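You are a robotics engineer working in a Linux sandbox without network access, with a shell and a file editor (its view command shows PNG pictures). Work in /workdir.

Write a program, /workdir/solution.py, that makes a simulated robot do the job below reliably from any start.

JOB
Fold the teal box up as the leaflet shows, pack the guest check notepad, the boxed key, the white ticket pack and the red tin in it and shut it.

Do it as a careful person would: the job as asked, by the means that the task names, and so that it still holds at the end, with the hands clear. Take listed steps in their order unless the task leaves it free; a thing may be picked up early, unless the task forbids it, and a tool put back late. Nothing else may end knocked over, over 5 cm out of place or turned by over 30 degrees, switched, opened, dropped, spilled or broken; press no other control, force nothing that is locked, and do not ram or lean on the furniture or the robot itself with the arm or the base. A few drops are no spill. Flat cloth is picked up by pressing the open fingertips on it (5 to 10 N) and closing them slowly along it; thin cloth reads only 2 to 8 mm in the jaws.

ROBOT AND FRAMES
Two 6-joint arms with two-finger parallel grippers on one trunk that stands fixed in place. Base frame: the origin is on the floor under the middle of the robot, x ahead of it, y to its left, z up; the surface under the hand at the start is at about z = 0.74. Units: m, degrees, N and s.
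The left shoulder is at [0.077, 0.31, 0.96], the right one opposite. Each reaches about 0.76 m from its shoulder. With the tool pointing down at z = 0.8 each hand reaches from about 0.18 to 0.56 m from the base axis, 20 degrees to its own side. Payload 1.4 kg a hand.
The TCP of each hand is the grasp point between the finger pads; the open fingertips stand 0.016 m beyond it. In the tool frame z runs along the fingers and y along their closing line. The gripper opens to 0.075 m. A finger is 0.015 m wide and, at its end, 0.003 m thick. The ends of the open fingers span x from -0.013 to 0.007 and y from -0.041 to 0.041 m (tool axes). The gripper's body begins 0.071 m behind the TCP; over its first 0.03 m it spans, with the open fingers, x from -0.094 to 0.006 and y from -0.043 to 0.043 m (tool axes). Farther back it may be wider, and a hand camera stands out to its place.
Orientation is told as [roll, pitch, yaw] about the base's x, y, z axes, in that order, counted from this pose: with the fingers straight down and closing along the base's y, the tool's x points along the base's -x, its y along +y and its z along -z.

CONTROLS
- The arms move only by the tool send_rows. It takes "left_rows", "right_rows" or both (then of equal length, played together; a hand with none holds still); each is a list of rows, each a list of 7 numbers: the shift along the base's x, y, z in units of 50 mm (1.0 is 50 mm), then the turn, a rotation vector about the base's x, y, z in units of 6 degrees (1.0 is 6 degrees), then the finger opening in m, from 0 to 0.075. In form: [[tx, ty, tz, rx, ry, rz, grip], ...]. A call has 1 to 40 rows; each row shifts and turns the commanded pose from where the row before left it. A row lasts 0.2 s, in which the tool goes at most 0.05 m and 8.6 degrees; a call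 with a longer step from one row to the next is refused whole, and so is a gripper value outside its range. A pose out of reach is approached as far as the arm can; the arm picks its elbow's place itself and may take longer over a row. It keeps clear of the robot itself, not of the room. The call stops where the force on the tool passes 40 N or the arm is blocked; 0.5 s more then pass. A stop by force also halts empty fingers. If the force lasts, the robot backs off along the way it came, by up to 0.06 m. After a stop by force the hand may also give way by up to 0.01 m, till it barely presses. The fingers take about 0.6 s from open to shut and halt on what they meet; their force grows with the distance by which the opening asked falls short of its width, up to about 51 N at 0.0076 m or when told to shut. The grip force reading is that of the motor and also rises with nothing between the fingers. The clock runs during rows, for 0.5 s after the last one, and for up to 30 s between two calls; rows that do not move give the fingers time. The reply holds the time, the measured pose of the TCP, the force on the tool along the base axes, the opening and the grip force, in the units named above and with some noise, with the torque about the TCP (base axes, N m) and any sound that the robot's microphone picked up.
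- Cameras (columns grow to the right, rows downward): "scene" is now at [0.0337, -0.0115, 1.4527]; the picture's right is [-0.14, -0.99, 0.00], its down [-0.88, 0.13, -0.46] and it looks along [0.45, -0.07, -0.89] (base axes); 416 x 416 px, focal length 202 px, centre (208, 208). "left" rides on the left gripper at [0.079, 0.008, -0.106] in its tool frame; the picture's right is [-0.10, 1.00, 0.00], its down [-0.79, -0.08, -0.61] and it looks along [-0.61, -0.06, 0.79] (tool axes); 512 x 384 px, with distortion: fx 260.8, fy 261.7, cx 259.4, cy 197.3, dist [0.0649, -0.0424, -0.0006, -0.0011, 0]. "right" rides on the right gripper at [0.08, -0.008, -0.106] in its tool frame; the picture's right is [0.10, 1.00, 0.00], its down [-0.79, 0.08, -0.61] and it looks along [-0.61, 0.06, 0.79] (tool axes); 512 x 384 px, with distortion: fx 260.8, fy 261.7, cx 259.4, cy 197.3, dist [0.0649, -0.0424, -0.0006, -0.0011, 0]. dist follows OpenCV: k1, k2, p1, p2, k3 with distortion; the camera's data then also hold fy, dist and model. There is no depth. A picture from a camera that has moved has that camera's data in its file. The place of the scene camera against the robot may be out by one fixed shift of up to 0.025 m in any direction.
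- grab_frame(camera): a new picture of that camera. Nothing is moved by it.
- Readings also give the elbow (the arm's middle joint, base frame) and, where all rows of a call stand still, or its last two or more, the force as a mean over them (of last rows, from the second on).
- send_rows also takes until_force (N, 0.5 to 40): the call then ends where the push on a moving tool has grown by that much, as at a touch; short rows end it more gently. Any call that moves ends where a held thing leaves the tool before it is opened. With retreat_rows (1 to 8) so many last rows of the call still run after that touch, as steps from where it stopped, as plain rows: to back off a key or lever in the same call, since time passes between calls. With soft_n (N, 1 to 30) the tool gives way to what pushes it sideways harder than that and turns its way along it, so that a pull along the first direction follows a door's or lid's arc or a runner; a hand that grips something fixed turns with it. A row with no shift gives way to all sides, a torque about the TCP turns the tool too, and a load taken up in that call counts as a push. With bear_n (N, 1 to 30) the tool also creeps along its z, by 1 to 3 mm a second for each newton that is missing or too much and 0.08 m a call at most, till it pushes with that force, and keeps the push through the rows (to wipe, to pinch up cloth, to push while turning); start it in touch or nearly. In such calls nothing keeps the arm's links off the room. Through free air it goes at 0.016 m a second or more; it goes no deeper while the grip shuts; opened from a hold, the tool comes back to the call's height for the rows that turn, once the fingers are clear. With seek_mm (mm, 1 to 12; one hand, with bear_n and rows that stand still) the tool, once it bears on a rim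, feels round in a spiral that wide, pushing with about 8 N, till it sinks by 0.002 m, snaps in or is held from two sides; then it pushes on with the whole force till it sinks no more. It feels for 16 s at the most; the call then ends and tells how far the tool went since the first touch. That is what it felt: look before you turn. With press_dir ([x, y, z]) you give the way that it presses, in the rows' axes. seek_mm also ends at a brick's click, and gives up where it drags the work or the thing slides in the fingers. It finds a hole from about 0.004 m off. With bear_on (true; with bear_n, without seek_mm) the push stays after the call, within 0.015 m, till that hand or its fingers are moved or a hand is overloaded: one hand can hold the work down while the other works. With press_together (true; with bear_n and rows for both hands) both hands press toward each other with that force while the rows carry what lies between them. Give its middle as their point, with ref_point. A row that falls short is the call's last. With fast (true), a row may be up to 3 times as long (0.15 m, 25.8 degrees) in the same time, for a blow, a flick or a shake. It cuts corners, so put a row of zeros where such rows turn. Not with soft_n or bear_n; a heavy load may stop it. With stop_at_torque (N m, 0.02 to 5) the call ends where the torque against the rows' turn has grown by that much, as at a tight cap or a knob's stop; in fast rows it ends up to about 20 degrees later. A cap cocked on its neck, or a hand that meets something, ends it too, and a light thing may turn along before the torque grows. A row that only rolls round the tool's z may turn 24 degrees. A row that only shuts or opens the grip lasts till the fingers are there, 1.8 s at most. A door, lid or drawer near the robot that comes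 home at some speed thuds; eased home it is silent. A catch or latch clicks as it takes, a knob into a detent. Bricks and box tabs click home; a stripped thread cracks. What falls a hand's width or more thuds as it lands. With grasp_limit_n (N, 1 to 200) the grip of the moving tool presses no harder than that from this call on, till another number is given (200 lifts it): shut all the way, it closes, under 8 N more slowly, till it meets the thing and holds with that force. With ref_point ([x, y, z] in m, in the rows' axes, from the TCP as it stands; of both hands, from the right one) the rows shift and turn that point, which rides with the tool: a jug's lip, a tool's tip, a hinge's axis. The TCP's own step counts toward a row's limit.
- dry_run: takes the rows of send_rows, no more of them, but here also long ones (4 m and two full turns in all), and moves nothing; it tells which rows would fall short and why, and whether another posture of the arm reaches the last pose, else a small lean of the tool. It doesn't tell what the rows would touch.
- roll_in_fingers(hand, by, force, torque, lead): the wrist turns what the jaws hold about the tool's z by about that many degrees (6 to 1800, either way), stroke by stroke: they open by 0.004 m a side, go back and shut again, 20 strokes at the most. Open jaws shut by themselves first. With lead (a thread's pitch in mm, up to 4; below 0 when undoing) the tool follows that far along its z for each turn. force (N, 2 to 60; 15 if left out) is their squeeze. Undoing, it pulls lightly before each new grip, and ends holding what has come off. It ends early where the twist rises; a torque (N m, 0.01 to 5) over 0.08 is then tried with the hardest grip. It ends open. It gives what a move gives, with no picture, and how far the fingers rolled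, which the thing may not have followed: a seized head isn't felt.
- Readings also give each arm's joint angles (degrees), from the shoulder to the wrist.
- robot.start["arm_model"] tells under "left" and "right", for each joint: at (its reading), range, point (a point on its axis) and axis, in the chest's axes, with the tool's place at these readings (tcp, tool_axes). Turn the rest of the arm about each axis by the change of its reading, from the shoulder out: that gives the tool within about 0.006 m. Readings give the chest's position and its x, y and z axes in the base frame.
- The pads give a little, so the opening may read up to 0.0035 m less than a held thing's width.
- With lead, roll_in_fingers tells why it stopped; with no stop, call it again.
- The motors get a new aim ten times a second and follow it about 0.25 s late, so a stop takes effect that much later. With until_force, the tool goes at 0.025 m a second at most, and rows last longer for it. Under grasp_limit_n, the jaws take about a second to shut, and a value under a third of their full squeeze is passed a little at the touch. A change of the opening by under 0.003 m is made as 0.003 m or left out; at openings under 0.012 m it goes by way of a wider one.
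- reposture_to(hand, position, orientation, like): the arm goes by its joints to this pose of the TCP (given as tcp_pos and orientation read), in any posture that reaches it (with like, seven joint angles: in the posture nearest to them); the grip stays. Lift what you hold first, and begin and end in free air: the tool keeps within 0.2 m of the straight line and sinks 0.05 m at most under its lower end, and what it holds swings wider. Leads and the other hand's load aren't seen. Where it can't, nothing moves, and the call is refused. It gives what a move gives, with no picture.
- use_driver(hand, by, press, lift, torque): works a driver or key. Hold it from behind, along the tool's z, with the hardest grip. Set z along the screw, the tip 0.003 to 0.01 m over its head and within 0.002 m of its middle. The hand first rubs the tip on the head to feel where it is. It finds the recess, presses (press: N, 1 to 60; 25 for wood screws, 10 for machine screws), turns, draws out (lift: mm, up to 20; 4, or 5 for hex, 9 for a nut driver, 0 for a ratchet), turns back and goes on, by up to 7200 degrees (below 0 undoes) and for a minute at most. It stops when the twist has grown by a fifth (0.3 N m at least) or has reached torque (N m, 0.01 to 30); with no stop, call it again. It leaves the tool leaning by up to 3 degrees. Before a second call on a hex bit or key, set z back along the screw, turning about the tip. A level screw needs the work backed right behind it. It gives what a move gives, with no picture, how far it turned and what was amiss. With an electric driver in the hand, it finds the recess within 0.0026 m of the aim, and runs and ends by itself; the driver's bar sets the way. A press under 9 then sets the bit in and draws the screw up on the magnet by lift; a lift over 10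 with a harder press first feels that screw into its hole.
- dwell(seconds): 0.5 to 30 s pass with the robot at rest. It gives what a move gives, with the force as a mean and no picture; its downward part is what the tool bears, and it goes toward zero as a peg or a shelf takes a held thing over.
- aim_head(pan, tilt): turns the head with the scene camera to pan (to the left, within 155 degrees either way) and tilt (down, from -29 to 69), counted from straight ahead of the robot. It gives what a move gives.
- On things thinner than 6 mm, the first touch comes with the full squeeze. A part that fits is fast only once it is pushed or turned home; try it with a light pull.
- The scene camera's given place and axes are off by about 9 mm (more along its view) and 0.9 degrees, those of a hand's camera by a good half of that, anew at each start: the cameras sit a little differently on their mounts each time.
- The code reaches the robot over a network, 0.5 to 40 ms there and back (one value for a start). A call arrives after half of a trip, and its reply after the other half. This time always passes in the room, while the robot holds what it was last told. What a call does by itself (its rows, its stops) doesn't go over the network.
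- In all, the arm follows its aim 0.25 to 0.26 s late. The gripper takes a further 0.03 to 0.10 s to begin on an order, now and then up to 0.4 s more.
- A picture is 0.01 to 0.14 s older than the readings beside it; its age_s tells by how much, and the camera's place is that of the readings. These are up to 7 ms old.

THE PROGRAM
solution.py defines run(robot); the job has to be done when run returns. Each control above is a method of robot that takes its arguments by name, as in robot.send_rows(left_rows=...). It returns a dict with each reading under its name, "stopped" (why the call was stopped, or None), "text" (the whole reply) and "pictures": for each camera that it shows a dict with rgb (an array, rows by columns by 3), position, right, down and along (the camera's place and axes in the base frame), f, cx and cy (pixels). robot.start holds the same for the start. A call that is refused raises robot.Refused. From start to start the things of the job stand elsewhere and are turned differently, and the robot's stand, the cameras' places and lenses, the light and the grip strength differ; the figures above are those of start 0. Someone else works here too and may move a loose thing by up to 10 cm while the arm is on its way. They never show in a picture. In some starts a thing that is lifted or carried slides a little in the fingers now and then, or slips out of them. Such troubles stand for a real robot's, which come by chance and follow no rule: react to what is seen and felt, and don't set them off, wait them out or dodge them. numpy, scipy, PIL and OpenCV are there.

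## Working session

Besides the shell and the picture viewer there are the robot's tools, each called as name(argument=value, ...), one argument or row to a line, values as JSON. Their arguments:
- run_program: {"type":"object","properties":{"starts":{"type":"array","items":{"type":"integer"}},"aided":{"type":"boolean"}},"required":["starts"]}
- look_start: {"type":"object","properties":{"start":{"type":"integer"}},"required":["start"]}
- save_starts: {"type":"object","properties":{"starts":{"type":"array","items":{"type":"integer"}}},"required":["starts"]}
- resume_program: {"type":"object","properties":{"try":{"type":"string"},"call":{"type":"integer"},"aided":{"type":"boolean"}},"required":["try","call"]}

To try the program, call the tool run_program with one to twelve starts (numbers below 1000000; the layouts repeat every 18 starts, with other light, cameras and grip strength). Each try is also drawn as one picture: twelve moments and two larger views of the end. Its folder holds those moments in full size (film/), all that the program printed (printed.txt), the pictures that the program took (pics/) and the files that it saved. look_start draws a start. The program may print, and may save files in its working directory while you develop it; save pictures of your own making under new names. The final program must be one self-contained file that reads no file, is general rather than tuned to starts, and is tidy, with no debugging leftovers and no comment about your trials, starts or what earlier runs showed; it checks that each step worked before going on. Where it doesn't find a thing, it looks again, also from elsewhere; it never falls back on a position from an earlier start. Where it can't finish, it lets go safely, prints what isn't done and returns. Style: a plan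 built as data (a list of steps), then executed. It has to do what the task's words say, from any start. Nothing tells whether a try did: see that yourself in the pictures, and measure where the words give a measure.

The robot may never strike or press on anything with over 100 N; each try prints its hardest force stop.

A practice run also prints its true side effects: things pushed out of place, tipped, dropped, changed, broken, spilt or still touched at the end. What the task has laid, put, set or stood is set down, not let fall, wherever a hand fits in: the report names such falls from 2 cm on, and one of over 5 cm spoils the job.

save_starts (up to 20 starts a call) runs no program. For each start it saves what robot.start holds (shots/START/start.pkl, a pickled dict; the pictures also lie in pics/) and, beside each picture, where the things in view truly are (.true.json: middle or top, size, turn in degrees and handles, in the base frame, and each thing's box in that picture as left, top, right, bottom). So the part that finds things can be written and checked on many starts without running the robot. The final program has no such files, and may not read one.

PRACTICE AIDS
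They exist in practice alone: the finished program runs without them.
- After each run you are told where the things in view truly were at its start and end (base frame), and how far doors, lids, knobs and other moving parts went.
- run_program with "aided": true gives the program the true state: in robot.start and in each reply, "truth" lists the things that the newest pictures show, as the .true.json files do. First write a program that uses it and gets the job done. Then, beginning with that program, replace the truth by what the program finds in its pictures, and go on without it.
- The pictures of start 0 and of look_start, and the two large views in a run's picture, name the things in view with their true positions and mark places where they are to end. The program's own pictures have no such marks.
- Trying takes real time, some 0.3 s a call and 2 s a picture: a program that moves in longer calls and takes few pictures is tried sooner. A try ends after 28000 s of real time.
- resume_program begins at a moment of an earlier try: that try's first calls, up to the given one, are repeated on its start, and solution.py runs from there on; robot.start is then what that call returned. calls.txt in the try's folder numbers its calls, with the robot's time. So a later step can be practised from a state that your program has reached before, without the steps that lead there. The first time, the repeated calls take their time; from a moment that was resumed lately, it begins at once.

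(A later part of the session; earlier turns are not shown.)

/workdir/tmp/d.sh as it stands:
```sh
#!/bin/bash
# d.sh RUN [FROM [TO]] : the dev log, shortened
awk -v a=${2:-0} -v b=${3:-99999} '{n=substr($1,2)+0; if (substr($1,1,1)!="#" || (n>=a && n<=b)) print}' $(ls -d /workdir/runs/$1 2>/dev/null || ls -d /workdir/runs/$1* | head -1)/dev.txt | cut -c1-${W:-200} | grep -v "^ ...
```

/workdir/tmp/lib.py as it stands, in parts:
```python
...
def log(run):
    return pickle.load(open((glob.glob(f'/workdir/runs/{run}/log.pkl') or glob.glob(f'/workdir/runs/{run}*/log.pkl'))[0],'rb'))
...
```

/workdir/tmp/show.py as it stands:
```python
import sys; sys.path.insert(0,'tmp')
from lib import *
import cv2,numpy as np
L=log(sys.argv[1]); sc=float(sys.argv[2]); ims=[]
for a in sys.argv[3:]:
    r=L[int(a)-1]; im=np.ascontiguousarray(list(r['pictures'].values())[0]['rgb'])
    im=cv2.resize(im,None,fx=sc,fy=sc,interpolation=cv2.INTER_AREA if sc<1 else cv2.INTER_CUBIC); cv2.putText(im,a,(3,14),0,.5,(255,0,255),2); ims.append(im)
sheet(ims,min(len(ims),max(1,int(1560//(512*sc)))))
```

run_program(
  starts=[45,42,46,47,50,53,51,70],
  aided=true,
)

```text
start 45: the program ran to its end; ended at 1298 s after 780 calls; force stops 0; side effects: none; picture: runs/077_start45/film.png
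truly, at the start (base frame, m): teal box middle [0.486, -0.332, 0.741], turned 38.0 degrees; guest check notepad middle [0.552, 0.13, 0.748], turned -171.0 degrees; teal box inside top [0.485, -0.331, 0.742], turned 38.0 degrees; boxed key middle [0.4, 0.094, 0.748], turned 91.0 degrees; white ticket pack middle [0.681, 0.037, 0.748], turned -118.0 degrees; red tin middle [0.519, 0.012, 0.748], turned -148.0 degrees; teal box left lid wing middle [0.267, -0.244, 0.741], turned to 0.0 degrees (shut 90.0, open 0.0); teal box lid middle [0.363, -0.174, 0.741], turned to 0.0 degrees (shut 90.0, open 0.0); teal box left back ear middle [0.322, -0.331, 0.741], turned to 0.0 degrees (shut 90.0, open 0.0); teal box back wall middle [0.423, -0.252, 0.741], turned to -0.0 degrees (shut 90.0, open 0.0); teal box lid flap middle [0.305, -0.099, 0.741], turned to 0.0 degrees (shut 90.0, open 0.0); teal box right lid wing middle [0.454, -0.098, 0.741], turned to 0.0 degrees (shut 90.0, open 0.0); teal box left side middle [0.384, -0.411, 0.741], turned to 0.0 degrees (shut 90.0, open 0.0); teal box right back ear middle [0.525, -0.173, 0.741], turned to 0.0 degrees (shut 90.0, open 0.0); teal box right side middle [0.587, -0.253, 0.741], turned to -0.0 degrees (shut 90.0, open 0.0); teal box left front ear middle [0.447, -0.491, 0.741], turned to -0.0 degrees (shut 90.0, open 0.0)
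truly, at the end (base frame, m): teal box middle [0.457, -0.32, 0.741], turned 20.0 degrees; guest check notepad middle [0.443, -0.291, 0.75], turned -71.0 degrees; teal box inside top [0.457, -0.319, 0.742], turned 20.0 degrees; boxed key middle [0.467, -0.343, 0.75], turned 21.0 degrees; white ticket pack middle [0.681, 0.037, 0.748], turned -118.0 degrees; red tin middle [0.469, 0.138, 0.748], turned -139.0 degrees; teal box left side middle [0.362, -0.354, 0.769], turned to 89.5 degrees (shut 90.0, open 0.0); teal box left back ear middle [0.365, -0.276, 0.769], turned to 88.8 degrees (shut 90.0, open 0.0); teal box wall top middle [0.482, -0.388, 0.796], turned to 86.7 degrees (shut 90.0, open 0.0); teal box left lid wing middle [0.303, -0.18, 0.814], turned to 91.9 degrees (shut 90.0, open 0.0); teal box inner wall middle [0.481, -0.385, 0.769], turned to 92.6 degrees (shut 90.0, open 0.0); teal box front wall middle [0.483, -0.39, 0.769], turned to 89.5 degrees (shut 90.0, open 0.0); short divider middle [0.416, -0.675, 0.755], turned -90.0 degrees; teal box back wall middle [0.423, -0.226, 0.753], turned to 25.4 degrees (shut 90.0, open 0.0); short divider middle [0.45, -0.675, 0.755], turned -90.0 degrees; divider rest middle [0.45, -0.675, 0.746], turned -90.0 degrees
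truly, parts that move: teal box left lid wing turns from 90 (shut) to 0 (open) degrees: 0 at the start, 0 to 155.1 on the way, 91.9 at the end; teal box lid turns from 90 (shut) to 0 (open) degrees: 0 at the start, -1.9 to 1.6 on the way, -1.9 at the end; teal box left back ear turns from 90 (shut) to 0 (open) degrees: 0 at the start, -9.5 to 152.8 on the way, 88.8 at the end; teal box back wall turns from 90 (shut) to 0 (open) degrees: -0 at the start, -1.1 to 73.6 on the way, 25.4 at the end; teal box lid flap turns from 90 (shut) to 0 (open) degrees: 0 at the start, 0 to 104.7 on the way, 60.8 at the end; teal box right lid wing turns from 90 (shut) to 0 (open) degrees: 0 at the start, 0 to 151.6 on the way, 89.9 at the end; teal box left side turns from 90 (shut) to 0 (open) degrees: 0 at the start, 0 to 142.5 on the way, 89.5 at the end; teal box right back ear turns from 90 (shut) to 0 (open) degrees: 0 at the start, -9.4 to 150.8 on the way, 87.6 at the end
failed 696 the guest check notepad did not get into the box
failed 771 no hand gets at the white ticket pack
failed 774 no hand gets at the white ticket pack
failed 777 no hand gets at the white ticket pack
failed 780 no hand gets at the white ticket pack
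STOPPED in step 14 no hand gets at the white ticket pack

start 42: the program ran to its end; ended at 1162 s after 709 calls; force stops 1, the hardest at 40 N; side effects: none; picture: runs/077_start42/film.png
truly, at the start (base frame, m): teal box middle [0.387, -0.209, 0.741], turned -169.0 degrees; guest check notepad middle [0.501, 0.137, 0.748], turned 115.0 degrees; teal box inside top [0.388, -0.211, 0.742], turned -169.0 degrees; boxed key middle [0.341, 0.12, 0.748], turned -60.0 degrees; white ticket pack middle [0.621, 0.134, 0.748], turned 110.0 degrees; red tin middle [0.5, 0.003, 0.748], turned -44.0 degrees; teal box inner wall middle [0.355, -0.051, 0.741], turned to -0.0 degrees (shut 90.0, open 0.0); teal box right front ear middle [0.242, -0.135, 0.741], turned to -0.0 degrees (shut 90.0, open 0.0); teal box front wall middle [0.367, -0.109, 0.741], turned to -0.0 degrees (shut 90.0, open 0.0); teal box wall top middle [0.361, -0.08, 0.741], turned to -0.0 degrees (shut 90.0, open 0.0); teal box right side middle [0.261, -0.235, 0.741], turned to 0.0 degrees (shut 90.0, open 0.0); teal box right back ear middle [0.282, -0.334, 0.741], turned to 0.0 degrees (shut 90.0, open 0.0); teal box back wall middle [0.408, -0.31, 0.741], turned to -0.0 degrees (shut 90.0, open 0.0); teal box left front ear middle [0.493, -0.085, 0.741], turned to -0.0 degrees (shut 90.0, open 0.0); teal box left side middle [0.513, -0.184, 0.741], turned to 0.0 degrees (shut 90.0, open 0.0); teal box left back ear middle [0.533, -0.284, 0.741], turned to 0.0 degrees (shut 90.0, open 0.0)
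truly, at the end (base frame, m): white ticket pack middle [0.397, -0.38, 0.766], turned -72.0 degrees; teal box left lid wing middle [0.296, -0.385, 0.773], turned to 92.4 degrees (shut 90.0, open 0.0); teal box left side middle [0.292, -0.389, 0.769], turned to 89.5 degrees (shut 90.0, open 0.0); teal box wall top middle [0.411, -0.426, 0.796], turned to 88.0 degrees (shut 90.0, open 0.0); teal box lid middle [0.386, -0.352, 0.795], turned to 93.1 degrees (shut 90.0, open 0.0); teal box lid flap middle [0.409, -0.42, 0.77], turned to 86.8 degrees (shut 90.0, open 0.0); teal box inner wall middle [0.41, -0.423, 0.769], turned to 91.2 degrees (shut 90.0, open 0.0); teal box front wall middle [0.412, -0.428, 0.769], turned to 89.5 degrees (shut 90.0, open 0.0); teal box back wall middle [0.365, -0.285, 0.769], turned to 87.9 degrees (shut 90.0, open 0.0); short divider middle [0.316, -0.675, 0.755], turned -90.0 degrees; short divider middle [0.35, -0.675, 0.755], turned -90.0 degrees; teal box right lid wing middle [0.479, -0.325, 0.773], turned to 91.9 degrees (shut 90.0, open 0.0); teal box right back ear middle [0.434, -0.266, 0.768], turned to 89.5 degrees (shut 90.0, open 0.0); teal box right side middle [0.484, -0.325, 0.769], turned to 90.3 degrees (shut 90.0, open 0.0); divider rest middle [0.35, -0.675, 0.746], turned -90.0 degrees; long divider middle [0.384, -0.675, 0.755], turned -90.0 degrees
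truly, parts that move: teal box inner wall turns from 90 (shut) to 0 (open) degrees: -0 at the start, -0.1 to 128.5 on the way, 91.2 at the end; teal box right front ear turns from 90 (shut) to 0 (open) degrees: -0 at the start, -24.7 to 153.2 on the way, 89.6 at the end; teal box front wall turns from 90 (shut) to 0 (open) degrees: -0 at the start, -0.3 to 90.5 on the way, 89.5 at the end; teal box wall top turns from 90 (shut) to 0 (open) degrees: -0 at the start, -1.1 to 89.1 on the way, 88 at the end; teal box right side turns from 90 (shut) to 0 (open) degrees: 0 at the start, 0 to 148 on the way, 90.3 at the end; teal box right back ear turns from 90 (shut) to 0 (open) degrees: 0 at the start, -24.6 to 151 on the way, 89.5 at the end; teal box back wall turns from 90 (shut) to 0 (open) degrees: -0 at the start, -0.9 to 90.4 on the way, 87.9 at the end; teal box left front ear turns from 90 (shut) to 0 (open) degrees: -0 at the start, -10.8 to 151.7 on the way, 89.6 at the end
done 709

start 46: the program ran to its end; ended at 1202 s after 753 calls; force stops 0; side effects: none; picture: runs/077_start46/film.png
truly, at the start (base frame, m): teal box middle [0.37, -0.303, 0.741], turned 23.0 degrees; guest check notepad middle [0.447, 0.144, 0.748], turned -171.0 degrees; teal box inside top [0.37, -0.302, 0.742], turned 23.0 degrees; boxed key middle [0.303, 0.177, 0.748], turned -86.0 degrees; white ticket pack middle [0.551, 0.187, 0.748], turned 117.0 degrees; red tin middle [0.227, 0.114, 0.748], turned -7.0 degrees; teal box lid middle [0.293, -0.118, 0.741], turned to -0.0 degrees (shut 90.0, open 0.0); teal box lid flap middle [0.256, -0.03, 0.741], turned to -0.0 degrees (shut 90.0, open 0.0); teal box left lid wing middle [0.182, -0.16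, 0.741], turned to 0.0 degrees (shut 90.0, open 0.0); teal box back wall middle [0.331, -0.208, 0.741], turned to -0.0 degrees (shut 90.0, open 0.0); teal box right lid wing middle [0.401, -0.068, 0.741], turned to 0.0 degrees (shut 90.0, open 0.0); teal box left back ear middle [0.213, -0.259, 0.741], turned to 0.0 degrees (shut 90.0, open 0.0); teal box right back ear middle [0.45, -0.16, 0.741], turned to 0.0 degrees (shut 90.0, open 0.0); teal box left side middle [0.252, -0.352, 0.741], turned to 0.0 degrees (shut 90.0, open 0.0); teal box right side middle [0.489, -0.253, 0.741], turned to 0.0 degrees (shut 90.0, open 0.0); teal box front wall middle [0.41, -0.397, 0.741], turned to -0.0 degrees (shut 90.0, open 0.0)
truly, at the end (base frame, m): white ticket pack middle [0.415, -0.363, 0.766], turned -63.0 degrees; red tin middle [0.389, -0.313, 0.766], turned 28.0 degrees; teal box left lid wing middle [0.315, -0.383, 0.773], turned to 90.4 degrees (shut 90.0, open 0.0); teal box left side middle [0.312, -0.386, 0.769], turned to 89.4 degrees (shut 90.0, open 0.0); teal box wall top middle [0.435, -0.407, 0.796], turned to 87.9 degrees (shut 90.0, open 0.0); teal box lid middle [0.401, -0.337, 0.795], turned to 93.3 degrees (shut 90.0, open 0.0); short divider middle [0.266, -0.625, 0.755], turned -90.0 degrees; short divider middle [0.3, -0.625, 0.755], turned -90.0 degrees; teal box lid flap middle [0.432, -0.402, 0.77], turned to 86.7 degrees (shut 90.0, open 0.0); teal box inner wall middle [0.434, -0.405, 0.769], turned to 91.4 degrees (shut 90.0, open 0.0); teal box front wall middle [0.436, -0.409, 0.769], turned to 89.5 degrees (shut 90.0, open 0.0); long divider middle [0.334, -0.625, 0.755], turned -90.0 degrees; divider rest middle [0.3, -0.625,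 0.746], turned -90.0 degrees; teal box back wall middle [0.37, -0.274, 0.769], turned to 87.9 degrees (shut 90.0, open 0.0); keepsake box lid middle [0.471, -0.608, 0.756], turned -90.0 degrees; teal box right side middle [0.494, -0.298, 0.769], turned to 90.0 degrees (shut 90.0, open 0.0)
truly, parts that move: teal box lid turns from 90 (shut) to 0 (open) degrees: -0 at the start, -1.2 to 93.3 on the way, 93.3 at the end; teal box lid flap turns from 90 (shut) to 0 (open) degrees: -0 at the start, -0.1 to 114 on the way, 86.7 at the end; teal box left lid wing turns from 90 (shut) to 0 (open) degrees: 0 at the start, 0 to 152.9 on the way, 90.4 at the end; teal box back wall turns from 90 (shut) to 0 (open) degrees: -0 at the start, -0.5 to 90.4 on the way, 87.9 at the end; teal box right lid wing turns from 90 (shut) to 0 (open) degrees: 0 at the start, 0 to 155.6 on the way, 92.8 at the end; teal box left back ear turns from 90 (shut) to 0 (open) degrees: 0 at the start, -10.7 to 151.9 on the way, 85.2 at the end; teal box right back ear turns from 90 (shut) to 0 (open) degrees: 0 at the start, -10.6 to 151.6 on the way, 90 at the end; teal box left side turns from 90 (shut) to 0 (open) degrees: 0 at the start, 0 to 143.1 on the way, 89.4 at the end
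done 753

start 47: the program ran to its end; ended at 1292 s after 771 calls; force stops 0; side effects: none; picture: runs/077_start47/film.png
truly, at the start (base frame, m): teal box middle [0.461, -0.283, 0.741], turned 1.0 degrees; guest check notepad middle [0.45, 0.146, 0.748], turned 33.0 degrees; teal box inside top [0.461, -0.282, 0.742], turned 1.0 degrees; boxed key middle [0.331, 0.182, 0.748], turned -72.0 degrees; white ticket pack middle [0.654, 0.215, 0.748], turned 34.0 degrees; red tin middle [0.549, 0.235, 0.748], turned -85.0 degrees; teal box left lid wing middle [0.339, -0.08, 0.741], turned to 0.0 degrees (shut 90.0, open 0.0); teal box left back ear middle [0.331, -0.183, 0.741], turned to 0.0 degrees (shut 90.0, open 0.0); teal box lid middle [0.458, -0.082, 0.741], turned to 0.0 degrees (shut 90.0, open 0.0); teal box left side middle [0.333, -0.285, 0.741], turned to 0.0 degrees (shut 90.0, open 0.0); teal box back wall middle [0.46, -0.181, 0.741], turned to -0.0 degrees (shut 90.0, open 0.0); teal box lid flap middle [0.456, 0.012, 0.741], turned to -0.0 degrees (shut 90.0, open 0.0); teal box left front ear middle [0.335, -0.386, 0.741], turned to -0.0 degrees (shut 90.0, open 0.0); teal box right lid wing middle [0.577, -0.076, 0.741], turned to 0.0 degrees (shut 90.0, open 0.0); teal box right back ear middle [0.588, -0.179, 0.741], turned to 0.0 degrees (shut 90.0, open 0.0); teal box front wall middle [0.463, -0.385, 0.741], turned to -0.0 degrees (shut 90.0, open 0.0)
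truly, at the end (base frame, m): teal box middle [0.411, -0.357, 0.741], turned 20.0 degrees; guest check notepad middle [0.398, -0.329, 0.75], turned 109.0 degrees; teal box inside top [0.41, -0.356, 0.742], turned 20.0 degrees; boxed key middle [0.423, -0.38, 0.75], turned -160.0 degrees; white ticket pack middle [0.426, -0.381, 0.766], turned -69.0 degrees; red tin middle [0.398, -0.328, 0.766], turned -80.0 degrees; teal box left lid wing middle [0.319, -0.389, 0.773], turned to 92.7 degrees (shut 90.0, open 0.0); teal box left side middle [0.316, -0.392, 0.769], turned to 89.5 degrees (shut 90.0, open 0.0); teal box left front ear middle [0.368, -0.45, 0.768], turned to 89.6 degrees (shut 90.0, open 0.0); teal box wall top middle [0.436, -0.425, 0.796], turned to 87.2 degrees (shut 90.0, open 0.0); teal box lid middle [0.409, -0.352, 0.795], turned to 93.1 degrees (shut 90.0, open 0.0); teal box lid flap middle [0.434, -0.419, 0.77], turned to 86.8 degrees (shut 90.0, open 0.0); teal box inner wall middle [0.435, -0.423, 0.769], turned to 92.1 degrees (shut 90.0, open 0.0); teal box front wall middle [0.437, -0.427, 0.769], turned to 89.5 degrees (shut 90.0, open 0.0); teal box back wall middle [0.384, -0.286, 0.769], turned to 87.9 degrees (shut 90.0, open 0.0); short divider middle [0.366, -0.625, 0.755], turned -90.0 degrees
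truly, parts that move: teal box left lid wing turns from 90 (shut) to 0 (open) degrees: 0 at the start, 0 to 156.2 on the way, 92.7 at the end; teal box left back ear turns from 90 (shut) to 0 (open) degrees: 0 at the start, -8.3 to 152.6 on the way, 88.9 at the end; teal box lid turns from 90 (shut) to 0 (open) degrees: 0 at the start, -1.6 to 93.1 on the way, 93.1 at the end; teal box left side turns from 90 (shut) to 0 (open) degrees: 0 at the start, 0 to 141.9 on the way, 89.5 at the end; teal box back wall turns from 90 (shut) to 0 (open) degrees: -0 at the start, -0.3 to 90.4 on the way, 87.9 at the end; teal box lid flap turns from 90 (shut) to 0 (open) degrees: -0 at the start, -0 to 105.3 on the way, 86.8 at the end; teal box left front ear turns from 90 (shut) to 0 (open) degrees: -0 at the start, -8.3 to 152.5 on the way, 89.6 at the end; teal box right lid wing turns from 90 (shut) to 0 (open) degrees: 0 at the start, 0 to 151.8 on the way, 89.9 at the end
done 771

start 50: the program ran to its end; ended at 1236 s after 760 calls; force stops 1, the hardest at 40 N; side effects: none; picture: runs/077_start50/film.png
truly, at the start (base frame, m): teal box middle [0.384, -0.247, 0.741], turned 1.0 degrees; guest check notepad middle [0.373, 0.163, 0.748], turned -19.0 degrees; teal box inside top [0.384, -0.246, 0.742], turned 1.0 degrees; boxed key middle [0.369, 0.265, 0.748], turned 173.0 degrees; white ticket pack middle [0.54, 0.109, 0.748], turned -123.0 degrees; red tin middle [0.462, 0.166, 0.748], turned 98.0 degrees; teal box left back ear middle [0.254, -0.147, 0.741], turned to 0.0 degrees (shut 90.0, open 0.0); teal box back wall middle [0.383, -0.145, 0.741], turned to -0.0 degrees (shut 90.0, open 0.0); teal box left lid wing middle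 [0.262, -0.044, 0.741], turned to 0.0 degrees (shut 90.0, open 0.0); teal box lid middle [0.381, -0.046, 0.741], turned to 0.0 degrees (shut 90.0, open 0.0); teal box lid flap middle [0.38, 0.048, 0.741], turned to -0.0 degrees (shut 90.0, open 0.0); teal box left side middle [0.256, -0.249, 0.741], turned to 0.0 degrees (shut 90.0, open 0.0); teal box right back ear middle [0.511, -0.143, 0.741], turned to 0.0 degrees (shut 90.0, open 0.0); teal box right lid wing middle [0.5, -0.041, 0.741], turned to 0.0 degrees (shut 90.0, open 0.0); teal box right side middle [0.513, -0.245, 0.741], turned to 0.0 degrees (shut 90.0, open 0.0); teal box left front ear middle [0.257, -0.35, 0.741], turned to -0.0 degrees (shut 90.0, open 0.0)
truly, at the end (base frame, m): white ticket pack middle [0.45, -0.31, 0.766], turned 118.0 degrees; red tin middle [0.419, -0.261, 0.766], turned 133.0 degrees; teal box left lid wing middle [0.348, -0.333, 0.773], turned to 92.8 degrees (shut 90.0, open 0.0); teal box left side middle [0.345, -0.337, 0.769], turned to 89.5 degrees (shut 90.0, open 0.0); short divider middle [0.266, -0.625, 0.755], turned -90.0 degrees; short divider middle [0.3, -0.625, 0.755], turned -90.0 degrees; long divider middle [0.334, -0.625, 0.755], turned -90.0 degrees; divider rest middle [0.3, -0.625, 0.746], turned -90.0 degrees; teal box wall top middle [0.468, -0.354, 0.796], turned to 89.0 degrees (shut 90.0, open 0.0); teal box lid middle [0.432, -0.285, 0.794], turned to 93.5 degrees (shut 90.0, open 0.0); teal box lid flap middle [0.465, -0.349, 0.769], turned to 86.4 degrees (shut 90.0, open 0.0); teal box inner wall middle [0.467, -0.352, 0.769], turned to 90.2 degrees (shut 90.0, open 0.0); teal box front wall middle [0.469, -0.356, 0.769], turned to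 89.5 degrees (shut 90.0, open 0.0); teal box back wall middle [0.4, -0.223, 0.769], turned to 87.9 degrees (shut 90.0, open 0.0); keepsake box lid middle [0.47, -0.608, 0.756], turned -90.0 degrees; teal box right side middle [0.524, -0.243, 0.769], turned to 89.8 degrees (shut 90.0, open 0.0)
truly, parts that move: teal box left back ear turns from 90 (shut) to 0 (open) degrees: 0 at the start, -12.7 to 152.8 on the way, 90 at the end; teal box back wall turns from 90 (shut) to 0 (open) degrees: -0 at the start, -0.8 to 90.4 on the way, 87.9 at the end; teal box left lid wing turns from 90 (shut) to 0 (open) degrees: 0 at the start, 0 to 156.9 on the way, 92.8 at the end; teal box lid turns from 90 (shut) to 0 (open) degrees: 0 at the start, -1.5 to 93.5 on the way, 93.5 at the end; teal box lid flap turns from 90 (shut) to 0 (open) degrees: -0 at the start, -0 to 113.3 on the way, 86.4 at the end; teal box left side turns from 90 (shut) to 0 (open) degrees: 0 at the start, 0 to 144.1 on the way, 89.5 at the end; teal box right back ear turns from 90 (shut) to 0 (open) degrees: 0 at the start, -10.1 to 149.1 on the way, 87.2 at the end; teal box right lid wing turns from 90 (shut) to 0 (open) degrees: 0 at the start, 0 to 156.9 on the way, 93.4 at the end
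done 760

start 53: the program ran to its end; ended at 1204 s after 731 calls; force stops 0; side effects: none; picture: runs/077_start53/film.png
truly, at the start (base frame, m): teal box middle [0.402, -0.272, 0.741], turned 18.0 degrees; guest check notepad middle [0.433, 0.203, 0.748], turned -15.0 degrees; teal box inside top [0.402, -0.271, 0.742], turned 18.0 degrees; boxed key middle [0.321, 0.165, 0.748], turned -65.0 degrees; white ticket pack middle [0.567, 0.214, 0.748], turned -99.0 degrees; red tin middle [0.553, 0.074, 0.748], turned 68.0 degrees; teal box lid middle [0.34, -0.081, 0.741], turned to -0.0 degrees (shut 90.0, open 0.0); teal box back wall middle [0.371, -0.175, 0.741], turned to -0.0 degrees (shut 90.0, open 0.0); teal box left lid wing middle [0.226, -0.114, 0.741], turned to 0.0 degrees (shut 90.0, open 0.0); teal box left back ear middle [0.249, -0.215, 0.741], turned to 0.0 degrees (shut 90.0, open 0.0); teal box lid flap middle [0.311, 0.008, 0.741], turned to -0.0 degrees (shut 90.0, open 0.0); teal box right lid wing middle [0.452, -0.041, 0.741], turned to 0.0 degrees (shut 90.0, open 0.0); teal box right back ear middle [0.493, -0.136, 0.741], turned to 0.0 degrees (shut 90.0, open 0.0); teal box left side middle [0.28, -0.312, 0.741], turned to 0.0 degrees (shut 90.0, open 0.0); teal box right side middle [0.524, -0.233, 0.741], turned to 0.0 degrees (shut 90.0, open 0.0); teal box front wall middle [0.433, -0.37, 0.741], turned to -0.0 degrees (shut 90.0, open 0.0)
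truly, at the end (base frame, m): white ticket pack middle [0.424, -0.341, 0.766], turned 115.0 degrees; red tin middle [0.399, -0.286, 0.766], turned 100.0 degrees; teal box left lid wing middle [0.327, -0.355, 0.773], turned to 90.2 degrees (shut 90.0, open 0.0); teal box left side middle [0.324, -0.358, 0.769], turned to 89.4 degrees (shut 90.0, open 0.0); teal box wall top middle [0.447, -0.382, 0.796], turned to 89.0 degrees (shut 90.0, open 0.0); teal box lid middle [0.414, -0.311, 0.795], turned to 93.1 degrees (shut 90.0, open 0.0); short divider middle [0.316, -0.625, 0.755], turned -90.0 degrees; teal box lid flap middle [0.444, -0.377, 0.77], turned to 86.8 degrees (shut 90.0, open 0.0); teal box inner wall middle [0.445, -0.38, 0.769], turned to 90.3 degrees (shut 90.0, open 0.0); short divider middle [0.35, -0.625, 0.755], turned -90.0 degrees; teal box front wall middle [0.448, -0.384, 0.769], turned to 89.5 degrees (shut 90.0, open 0.0); divider rest middle [0.35, -0.625, 0.746], turned -90.0 degrees; long divider middle [0.384, -0.625, 0.755], turned -90.0 degrees; teal box back wall middle [0.385, -0.248, 0.769], turned to 87.9 degrees (shut 90.0, open 0.0); teal box right side middle [0.508, -0.274, 0.769], turned to 90.6 degrees (shut 90.0, open 0.0); keepsake box lid middle [0.52, -0.608, 0.756], turned -90.0 degrees
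truly, parts that move: teal box lid turns from 90 (shut) to 0 (open) degrees: -0 at the start, -1.2 to 93.1 on the way, 93.1 at the end; teal box back wall turns from 90 (shut) to 0 (open) degrees: -0 at the start, -0.9 to 90.4 on the way, 87.9 at the end; teal box left lid wing turns from 90 (shut) to 0 (open) degrees: 0 at the start, 0 to 152.8 on the way, 90.2 at the end; teal box left back ear turns from 90 (shut) to 0 (open) degrees: 0 at the start, -12.3 to 152.4 on the way, 90 at the end; teal box lid flap turns from 90 (shut) to 0 (open) degrees: -0 at the start, -0.1 to 106.1 on the way, 86.8 at the end; teal box right lid wing turns from 90 (shut) to 0 (open) degrees: 0 at the start, 0 to 153.1 on the way, 91.1 at the end; teal box right back ear turns from 90 (shut) to 0 (open) degrees: 0 at the start, -10.1 to 152.3 on the way, 90 at the end; teal box left side turns from 90 (shut) to 0 (open) degrees: 0 at the start, 0 to 143.9 on the way, 89.4 at the end
done 731

start 51: the program ran to its end; ended at 1287 s after 785 calls; force stops 0; side effects: none; picture: runs/077_start51/film.png
truly, at the start (base frame, m): teal box middle [0.387, -0.188, 0.741], turned -18.0 degrees; guest check notepad middle [0.439, 0.121, 0.75], turned -90.0 degrees; teal box inside top [0.387, -0.186, 0.742], turned -18.0 degrees; boxed key middle [0.315, 0.125, 0.748], turned 63.0 degrees; white ticket pack middle [0.612, 0.144, 0.748], turned 91.0 degrees; red tin middle [0.598, 0.233, 0.748], turned 119.0 degrees; teal box left side middle [0.265, -0.147, 0.741], turned to 0.0 degrees (shut 90.0, open 0.0); teal box left back ear middle [0.297, -0.051, 0.741], turned to 0.0 degrees (shut 90.0, open 0.0); teal box back wall middle [0.419, -0.09, 0.741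], turned to -0.0 degrees (shut 90.0, open 0.0); teal box left front ear middle [0.233, -0.244, 0.741], turned to 0.0 degrees (shut 90.0, open 0.0); teal box left lid wing middle [0.338, 0.044, 0.741], turned to 0.0 degrees (shut 90.0, open 0.0); teal box front wall middle [0.355, -0.285, 0.741], turned to -0.0 degrees (shut 90.0, open 0.0); teal box lid middle [0.449, 0.003, 0.741], turned to -0.0 degrees (shut 90.0, open 0.0); teal box wall top middle [0.346, -0.313, 0.741], turned to -0.0 degrees (shut 90.0, open 0.0); teal box inner wall middle [0.336, -0.341, 0.741], turned to -0.0 degrees (shut 90.0, open 0.0); teal box right side middle [0.509, -0.228, 0.741], turned to -0.0 degrees (shut 90.0, open 0.0)
truly, at the end (base frame, m): red tin middle [0.402, -0.274, 0.766], turned 160.0 degrees; teal box left side middle [0.325, -0.345, 0.769], turned to 89.6 degrees (shut 90.0, open 0.0); teal box left lid wing middle [0.329, -0.34, 0.772], turned to 93.6 degrees (shut 90.0, open 0.0); teal box wall top middle [0.448, -0.365, 0.796], turned to 87.3 degrees (shut 90.0, open 0.0); short divider middle [0.316, -0.625, 0.755], turned -90.0 degrees; teal box lid middle [0.414, -0.295, 0.793], turned to 94.2 degrees (shut 90.0, open 0.0); short divider middle [0.35, -0.625, 0.755], turned -90.0 degrees; teal box inner wall middle [0.447, -0.363, 0.769], turned to 91.9 degrees (shut 90.0, open 0.0); teal box front wall middle [0.449, -0.368, 0.769], turned to 89.5 degrees (shut 90.0, open 0.0); teal box lid flap middle [0.445, -0.36, 0.767], turned to 85.7 degrees (shut 90.0, open 0.0); divider rest middle [0.35, -0.625, 0.746], turned -90.0 degrees; long divider middle [0.384, -0.625, 0.755], turned -90.0 degrees; teal box back wall middle [0.383, -0.232, 0.769], turned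 to 87.9 degrees (shut 90.0, open 0.0); teal box right back ear middle [0.449, -0.204, 0.768], turned to 89.5 degrees (shut 90.0, open 0.0); teal box right side middle [0.507, -0.256, 0.769], turned to 89.9 degrees (shut 90.0, open 0.0); keepsake box lid middle [0.52, -0.608, 0.756], turned -90.0 degrees
truly, parts that move: teal box left side turns from 90 (shut) to 0 (open) degrees: 0 at the start, 0 to 144.3 on the way, 89.6 at the end; teal box left back ear turns from 90 (shut) to 0 (open) degrees: 0 at the start, -13.1 to 152.2 on the way, 90 at the end; teal box back wall turns from 90 (shut) to 0 (open) degrees: -0 at the start, -0.6 to 90.4 on the way, 87.9 at the end; teal box left front ear turns from 90 (shut) to 0 (open) degrees: 0 at the start, 0 to 153.7 on the way, 89.6 at the end; teal box left lid wing turns from 90 (shut) to 0 (open) degrees: 0 at the start, 0 to 157.7 on the way, 93.6 at the end; teal box front wall turns from 90 (shut) to 0 (open) degrees: -0 at the start, -0.3 to 90.5 on the way, 89.5 at the end; teal box lid turns from 90 (shut) to 0 (open) degrees: -0 at the start, -1 to 94.2 on the way, 94.2 at the end; teal box wall top turns from 90 (shut) to 0 (open) degrees: -0 at the start, -1.9 to 89.7 on the way, 87.3 at the end
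done 785

start 70: the program ran to its end; ended at 1257 s after 726 calls; force stops 0; side effects: none; picture: runs/077_start70/film.png
truly, at the start (base frame, m): teal box middle [0.43, -0.277, 0.741], turned 15.0 degrees; guest check notepad middle [0.46, 0.153, 0.748], turned -28.0 degrees; teal box inside top [0.43, -0.276, 0.742], turned 15.0 degrees; boxed key middle [0.333, 0.161, 0.748], turned -73.0 degrees; white ticket pack middle [0.551, 0.19, 0.748], turned 160.0 degrees; red tin middle [0.67, 0.078, 0.748], turned 168.0 degrees; teal box back wall middle [0.404, -0.178, 0.741], turned to -0.0 degrees (shut 90.0, open 0.0); teal box lid middle [0.378, -0.083, 0.741], turned to 0.0 degrees (shut 90.0, open 0.0); teal box left back ear middle [0.28, -0.212, 0.741], turned to 0.0 degrees (shut 90.0, open 0.0); teal box left lid wing middle [0.263, -0.11, 0.741], turned to 0.0 degrees (shut 90.0, open 0.0); teal box left side middle [0.306, -0.31, 0.741], turned to 0.0 degrees (shut 90.0, open 0.0); teal box right back ear middle [0.528, -0.146, 0.741], turned to 0.0 degrees (shut 90.0, open 0.0); teal box lid flap middle [0.354, 0.008, 0.741], turned to -0.0 degrees (shut 90.0, open 0.0); teal box right lid wing middle [0.492, -0.049, 0.741], turned to 0.0 degrees (shut 90.0, open 0.0); teal box right side middle [0.554, -0.244, 0.741], turned to 0.0 degrees (shut 90.0, open 0.0); teal box front wall middle [0.457, -0.376, 0.741], turned to -0.0 degrees (shut 90.0, open 0.0)
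truly, at the end (base frame, m): red tin middle [0.387, -0.317, 0.766], turned 114.0 degrees; teal box left lid wing middle [0.302, -0.379, 0.772], turned to 90.0 degrees (shut 90.0, open 0.0); teal box left side middle [0.3, -0.382, 0.769], turned to 89.5 degrees (shut 90.0, open 0.0); teal box wall top middle [0.419, -0.417, 0.796], turned to 88.6 degrees (shut 90.0, open 0.0); teal box lid middle [0.393, -0.343, 0.794], turned to 93.9 degrees (shut 90.0, open 0.0); teal box inner wall middle [0.418, -0.414, 0.769], turned to 90.7 degrees (shut 90.0, open 0.0); teal box lid flap middle [0.417, -0.411, 0.768], turned to 86.0 degrees (shut 90.0, open 0.0); teal box front wall middle [0.42, -0.419, 0.769], turned to 89.5 degrees (shut 90.0, open 0.0); teal box back wall middle [0.37, -0.277, 0.769], turned to 87.9 degrees (shut 90.0, open 0.0); short divider middle [0.316, -0.675, 0.755], turned -90.0 degrees; short divider middle [0.35, -0.675, 0.755], turned -90.0 degrees; divider rest middle [0.35, -0.675, 0.746], turned -90.0 degrees; teal box right lid wing middle [0.486, -0.314, 0.772], turned to 91.8 degrees (shut 90.0, open 0.0); long divider middle [0.384, -0.675, 0.755], turned -90.0 degrees; teal box right side middle [0.49, -0.315, 0.769], turned to 90.5 degrees (shut 90.0, open 0.0); keepsake box lid middle [0.52, -0.658, 0.756], turned -90.0 degrees
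truly, parts that move: teal box back wall turns from 90 (shut) to 0 (open) degrees: -0 at the start, -1.1 to 90.4 on the way, 87.9 at the end; teal box lid turns from 90 (shut) to 0 (open) degrees: 0 at the start, -1.5 to 93.9 on the way, 93.9 at the end; teal box left back ear turns from 90 (shut) to 0 (open) degrees: 0 at the start, -21.2 to 152.1 on the way, 90 at the end; teal box left lid wing turns from 90 (shut) to 0 (open) degrees: 0 at the start, 0 to 153.1 on the way, 90 at the end; teal box left side turns from 90 (shut) to 0 (open) degrees: 0 at the start, 0 to 146.8 on the way, 89.5 at the end; teal box right back ear turns from 90 (shut) to 0 (open) degrees: 0 at the start, -11.1 to 153 on the way, 89.2 at the end; teal box lid flap turns from 90 (shut) to 0 (open) degrees: -0 at the start, -0 to 106.1 on the way, 86 at the end; teal box right lid wing turns from 90 (shut) to 0 (open) degrees: 0 at the start, 0 to 154.8 on the way, 91.8 at the end
done 726
```

```bash
cd /workdir; cp -r src old/src11; W=150 tmp/d.sh 077_start45 560 780 | grep -v "see" | head -60; for s in 42 46 47 50 53 51 70; do echo == $s; grep -E '!|FAILED' runs/077_start$s/dev.txt | grep -v "left the tool" | cut -c1-190 | head -8; done
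```

```text
#566    flap climbed [-3 37 -2 37] lean -1.0 gap 1.1 53.7 F [ 0 -1  6] 0.04 flap:88 (0.584,-0.382,42)
#569    flap held [-12  35 -11  36] lean 15.1 gap 1.1 54.3 F [0 0 6] -0.01 flap:105 (0.585,-0.382,42)
#572  choose the flap right flap along 0.000 slant 0 flip 1 cost 0.0 room 16 merit 12.0
#575 STEP 11 fold up the back wall t=931
#575  arrange fold_back (0.586,-0.384,43) worth -132.0 best 8.4 (0.440,-0.320,25) gain 138.6
#575  slide right side- along 0.000 slant 15 flip -1 cost 3.0 room 99 (0.586,-0.384,43) -> (0.440,-0.320,25)
#586  arrange fold_back (0.445,-0.323,24) worth 7.0 best 8.4 (0.440,-0.320,25) gain 1.1
#586  choose the front wall right front along 0.000 slant 0 flip -1 cost 3.3 room 30 merit 4.5
#593    front tipping [-27  76 -21  78] lean 17.3 gap 5.9 53.5 F [0 2 1] 0.26 back:14 (0.443,-0.313,24)
#595    front tipping [-58 112 -53 116] lean 36.2 gap 5.9 53.9 F [1 1 1] 0.25 back:35 (0.438,-0.302,24)
#597    front tipping [-100  138  -97  143] lean 55.0 gap 5.9 54.4 F [ 1 -4  1] 0.14 back:54 (0.432,-0.285,24)
#599    front tipping [-146  149 -145  154] lean 74.4 gap 5.9 53.7 F [-1  0  1] 0.11 back:74 (0.421,-0.267,24)
#601    front tipped [-147  149 -145  154] lean 74.4 gap 5.9 53.7 F [-1  1  2] 0.12 back:74 (0.421,-0.267,24)
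#603    front back [-4 36  2 36] lean 0.3 gap 5.9 53.3 F [-3 -4 -1] -0.05  (0.447,-0.321,24)
#606    front heel 0 [-8 33  6 32] lean -0.3 gap 14.8 0.1 F [-1 -4  0] -0.02  (0.447,-0.320,25)
#608    front heel 0 [-8 25  7 25] lean -0.2 gap 14.8 0.0 F [0 0 0] 0.01  (0.447,-0.319,26)
#612    front heel 8 [-4 22  2 22] lean -0.3 gap 6.4 7.0 F [ 1 -2 10] 0.01  (0.450,-0.322,24)
#614    front heel 15 [-4 21  2 21] lean -0.3 gap 6.4 6.6 F [ 0  0 16] 0.06  (0.450,-0.322,24)
#616    front heel 28 [-5 18  2 18] lean -0.2 gap 6.4 6.4 F [ 0 -2 24] -0.05  (0.450,-0.322,24)
#618    front heel 30 [-8 19 -1 18] lean -1.3 gap 6.4 7.1 F [ 4 -3 24] -0.09  (0.450,-0.321,24)
#623 STEP 12 pack the guest check notepad t=994
#626   spot guest check notepad scene (0.556,0.132,98) 1.50 (0.489,-0.364,118) 0.01 true (0.552,0.130,-81) z 0.740
#626  carry guest check notepad left 30 cost 6.0 room 99 merit 25.4 (0.556,0.132,98) -> (0.515,0.065,-150)
#628   spot guest check notepad left (0.579,0.049,100) 1.62 (0.430,-0.362,84) 0.53 true (0.585,0.038,-81) z 0.740
#630   spot guest check notepad scene (0.589,0.039,100) 1.52 (0.501,-0.358,124) 0.03 true (0.585,0.038,-81) z 0.740
#630  choose the guest check notepad left  cost -5.6 room 4 merit 10.0
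#632   spot guest check notepad left (0.576,0.046,102) 1.43 (0.537,-0.301,14) 0.25 true (0.585,0.038,-81) z 0.740
#640   spot guest check notepad scene (0.478,-0.020,102) 1.54 (0.555,-0.329,38) 0.10 true (0.473,-0.019,-79) z 0.740
#640  choose the guest check notepad left  cost -7.7 room 16 merit 19.7
#642   spot guest check notepad left (0.471,-0.014,96) 0.76 (0.397,-0.361,106) 0.54 true (0.473,-0.019,-79) z 0.740
#650   spot guest check notepad scene (0.478,-0.020,102) 1.53 (0.432,-0.392,142) -0.20 true (0.473,-0.019,-79) z 0.740
#650  choose the guest check notepad left  cost -7.7 room 16 merit 19.7
#652   spot guest check notepad left (0.469,-0.014,96) 0.75 (0.411,-0.401,106) 0.50 true (0.473,-0.019,-79) z 0.740
#659   spot guest check notepad scene (0.478,-0.020,102) 1.53 (0.486,-0.365,56) 0.16 true (0.473,-0.019,-79) z 0.740
#659  choose the guest check notepad left  cost -7.7 room 16 merit 19.7
#661   spot guest check notepad left (0.471,-0.016,94) 0.74 (0.376,-0.301,104) 0.46 true (0.473,-0.019,-79) z 0.740
#668   spot guest check notepad scene (0.478,-0.020,102) 1.54 (0.447,-0.262,106) -0.28 true (0.473,-0.019,-79) z 0.740
#668  choose the guest check notepad left  cost -7.7 room 16 merit 19.7
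#670   spot guest check notepad left (0.469,-0.014,96) 0.80 (0.348,-0.296,24) 0.45 true (0.473,-0.019,-79) z 0.740
#677   spot guest check notepad scene (0.478,-0.020,102) 1.54 (0.522,-0.344,86) -0.40 true (0.473,-0.019,-79) z 0.740
#677  choose the guest check notepad left  cost -7.7 room 16 merit 19.7
#679   spot guest check notepad left (0.469,-0.016,96) 0.75 (0.349,-0.295,24) 0.43 true (0.473,-0.019,-79) z 0.740
#686   spot guest check notepad scene (0.478,-0.020,102) 1.54 (0.526,-0.331,92) -0.36 true (0.473,-0.019,-79) z 0.740
#686  choose the guest check notepad left  cost -7.7 room 16 merit 19.7
#688   spot guest check notepad left (0.469,-0.016,96) 0.82 (0.385,-0.334,102) 0.45 true (0.473,-0.019,-79) z 0.740
#696   spot guest check notepad scene (0.478,-0.020,102) 1.54 (0.430,-0.257,8) -0.18 true (0.473,-0.019,-79) z 0.740
#696 FAILED the guest check notepad did not get into the box
#698  arrange lay_ready (0.429,-0.239,77) worth -192.7 best 11.6 (0.440,-0.360,15) gain 202.3
#698  slide right side- along 0.000 slant 0 flip -1 cost 0.0 room 99 (0.429,-0.239,77) -> (0.440,-0.360,15)
#709  arrange lay_ready (0.443,-0.359,16) worth 7.0 best 11.6 (0.440,-0.360,15) gain 4.6
#711   spot guest check notepad scene (0.478,-0.020,102) 1.55 (0.409,-0.434,104) 0.02 true (0.473,-0.019,-79) z 0.740
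#711  carry guest check notepad left 30 cost 6.0 room 99 merit 26.1 (0.478,-0.020,102) -> (0.515,0.040,-150)
#713   spot guest check notepad left (0.471,-0.017,102) 1.42 (0.386,-0.440,86) 0.53 true (0.473,-0.019,-79) z 0.740
#723   spot guest check notepad left (0.515,0.049,30) 1.48 (0.442,-0.399,-8) 0.25 true (0.516,0.048,30) z 0.740
#723  carry guest check notepad right 30 cost 6.0 room 99 merit 6.0 (0.515,0.049,30) -> (0.434,-0.327,16)
#726   spot guest check notepad right (0.517,0.046,28) 1.47 (0.442,-0.399,-8) 0.25 true (0.516,0.048,30) z 0.740
#739   spot guest check notepad right (0.426,-0.263,126) 0.29 (0.421,-0.304,36) 1.54 true (0.421,-0.304,36) z 0.742
#739 STEP 13 pack the boxed key t=1237
#741  arrange lay_ready (0.443,-0.327,37) worth 8.1 best 12.0 (0.455,-0.320,20) gain 3.4
#741  slide right side- along 0.000 slant 0 flip -1 cost 0.0 room 99 (0.443,-0.327,37) -> (0.455,-0.320,20)
== 42
#406   ! stop ['climb', 'take_panel', 'fold_panel'] stopped in row 5 (right hand): the force on the tool passed its limit at 40 N (the readings are from after the []
== 46
== 47
== 50
#402   ! stop ['pry', 'take_panel', 'fold_panel'] stopped in row 3 (right hand): the force on the tool passed its limit at 40 N (the readings are from after the []
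== 53
== 51
== 70
```

```bash
cd /workdir/tmp; cat > tb.py <<'E'
import sys
from lib import *
L=log(sys.argv[1]); a,b=int(sys.argv[2]),int(sys.argv[3])
for n in range(a,b+1):
    r=L[n-1]
    if r['control']=='grab_frame':
        t=r['true']; B=t['teal box']; print(n,'PIC',r['args']['camera'],B['centre'][:2],B['yaw'],t.get('teal box back wall',{}).get('now'))
    elif r['control']=='send_rows':
        print(n,r['stack'][2:5],*[(h,[round(1000*v) for v in r[h+'_tcp_pos']],[round(v) for v in r[h+'_orientation']],[round(v) for v in r[h+'_contact_force']]) for h in('left','right') if h+'_rows' in r['args']])
E
python3 tb.py 077_start45 723 739; python3 tb.py 075_start27 596 608; cd ..; python3 tmp/show.py 077_start45 0.8 711 726 732 733
```

```text
723 PIC left [0.443, -0.342] 26.0 25.5
724 ['travel', 'park', 'approach'] ('left', [240, 458, 994], [2, 1, 32], [-2, -1, -1])
725 ['travel', 'fly', 'approach'] ('right', [511, 49, 824], [-2, -31, 34], [0, -1, 1])
726 PIC right [0.442, -0.335] 31.0 25.4
727 ['carry', 'shift_thing', 'pack'] ('right', [513, 47, 812], [-2, -31, 32], [4, 4, 0])
728 ['lower', 'carry', 'shift_thing'] ('right', [512, 48, 778], [-1, -31, 32], [0, 0, 1])
729 ['lower', 'carry', 'shift_thing'] ('right', [513, 47, 762], [-1, -31, 32], [0, 0, 0])
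730 ['carry', 'shift_thing', 'pack'] ('right', [514, 47, 760], [-1, -31, 32], [0, 1, 2])
731 ['travel', 'fly', 'set_down'] ('right', [429, -331, 820], [-2, -30, 20], [0, 0, 0])
732 PIC scene [0.442, -0.329] 35.0 25.4
733 PIC right [0.442, -0.329] 35.0 25.4
734 ['travel', 'fly', 'set_down'] ('right', [416, -307, 817], [-1, -30, 38], [1, 0, -1])
735 ['lower', 'set_down', 'carry'] ('right', [417, -306, 776], [-2, -30, 38], [-2, 0, 1])
736 ['lower', 'set_down', 'carry'] ('right', [418, -306, 759], [-2, -30, 38], [-2, 0, 5])
737 ['set_down', 'carry', 'shift_thing'] ('right', [419, -306, 758], [-2, -30, 38], [-1, 1, 2])
738 ['set_down', 'carry', 'shift_thing'] ('right', [418, -306, 849], [-2, -30, 38], [0, 1, 0])
739 PIC right [0.442, -0.327] 36.0 25.4
596 ['lower', 'set_down', 'carry'] ('right', [564, -115, 759], [2, 30, -86], [-1, 0, 1])
597 ['set_down', 'carry', 'shift_thing'] ('right', [565, -115, 759], [3, 30, -85], [-2, 0, 0])
598 ['set_down', 'carry', 'shift_thing'] ('right', [562, -115, 849], [2, 30, -86], [0, 0, -1])
599 PIC right [0.43, -0.294] 46.0 26.7
600 ['travel', 'fly', 'approach'] ('right', [569, -113, 821], [-2, -30, 94], [5, 1, 0])
601 PIC right [0.43, -0.29] 49.0 24.6
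602 ['carry', 'shift_thing', 'pack'] ('right', [565, -113, 806], [-2, -30, 94], [2, 1, 0])
603 ['lower', 'carry', 'shift_thing'] ('right', [568, -113, 780], [-3, -30, 94], [-2, 0, 1])
604 ['lower', 'carry', 'shift_thing'] ('right', [566, -112, 760], [-2, -30, 94], [0, 0, 0])
605 ['carry', 'shift_thing', 'pack'] ('right', [566, -111, 760], [-2, -30, 94], [5, 0, 1])
606 ['travel', 'fly', 'set_down'] ('right', [422, -287, 821], [-2, -30, 32], [0, 0, -1])
607 PIC scene [0.43, -0.285] 52.0 24.7
608 PIC right [0.43, -0.284] 52.0 24.7
```

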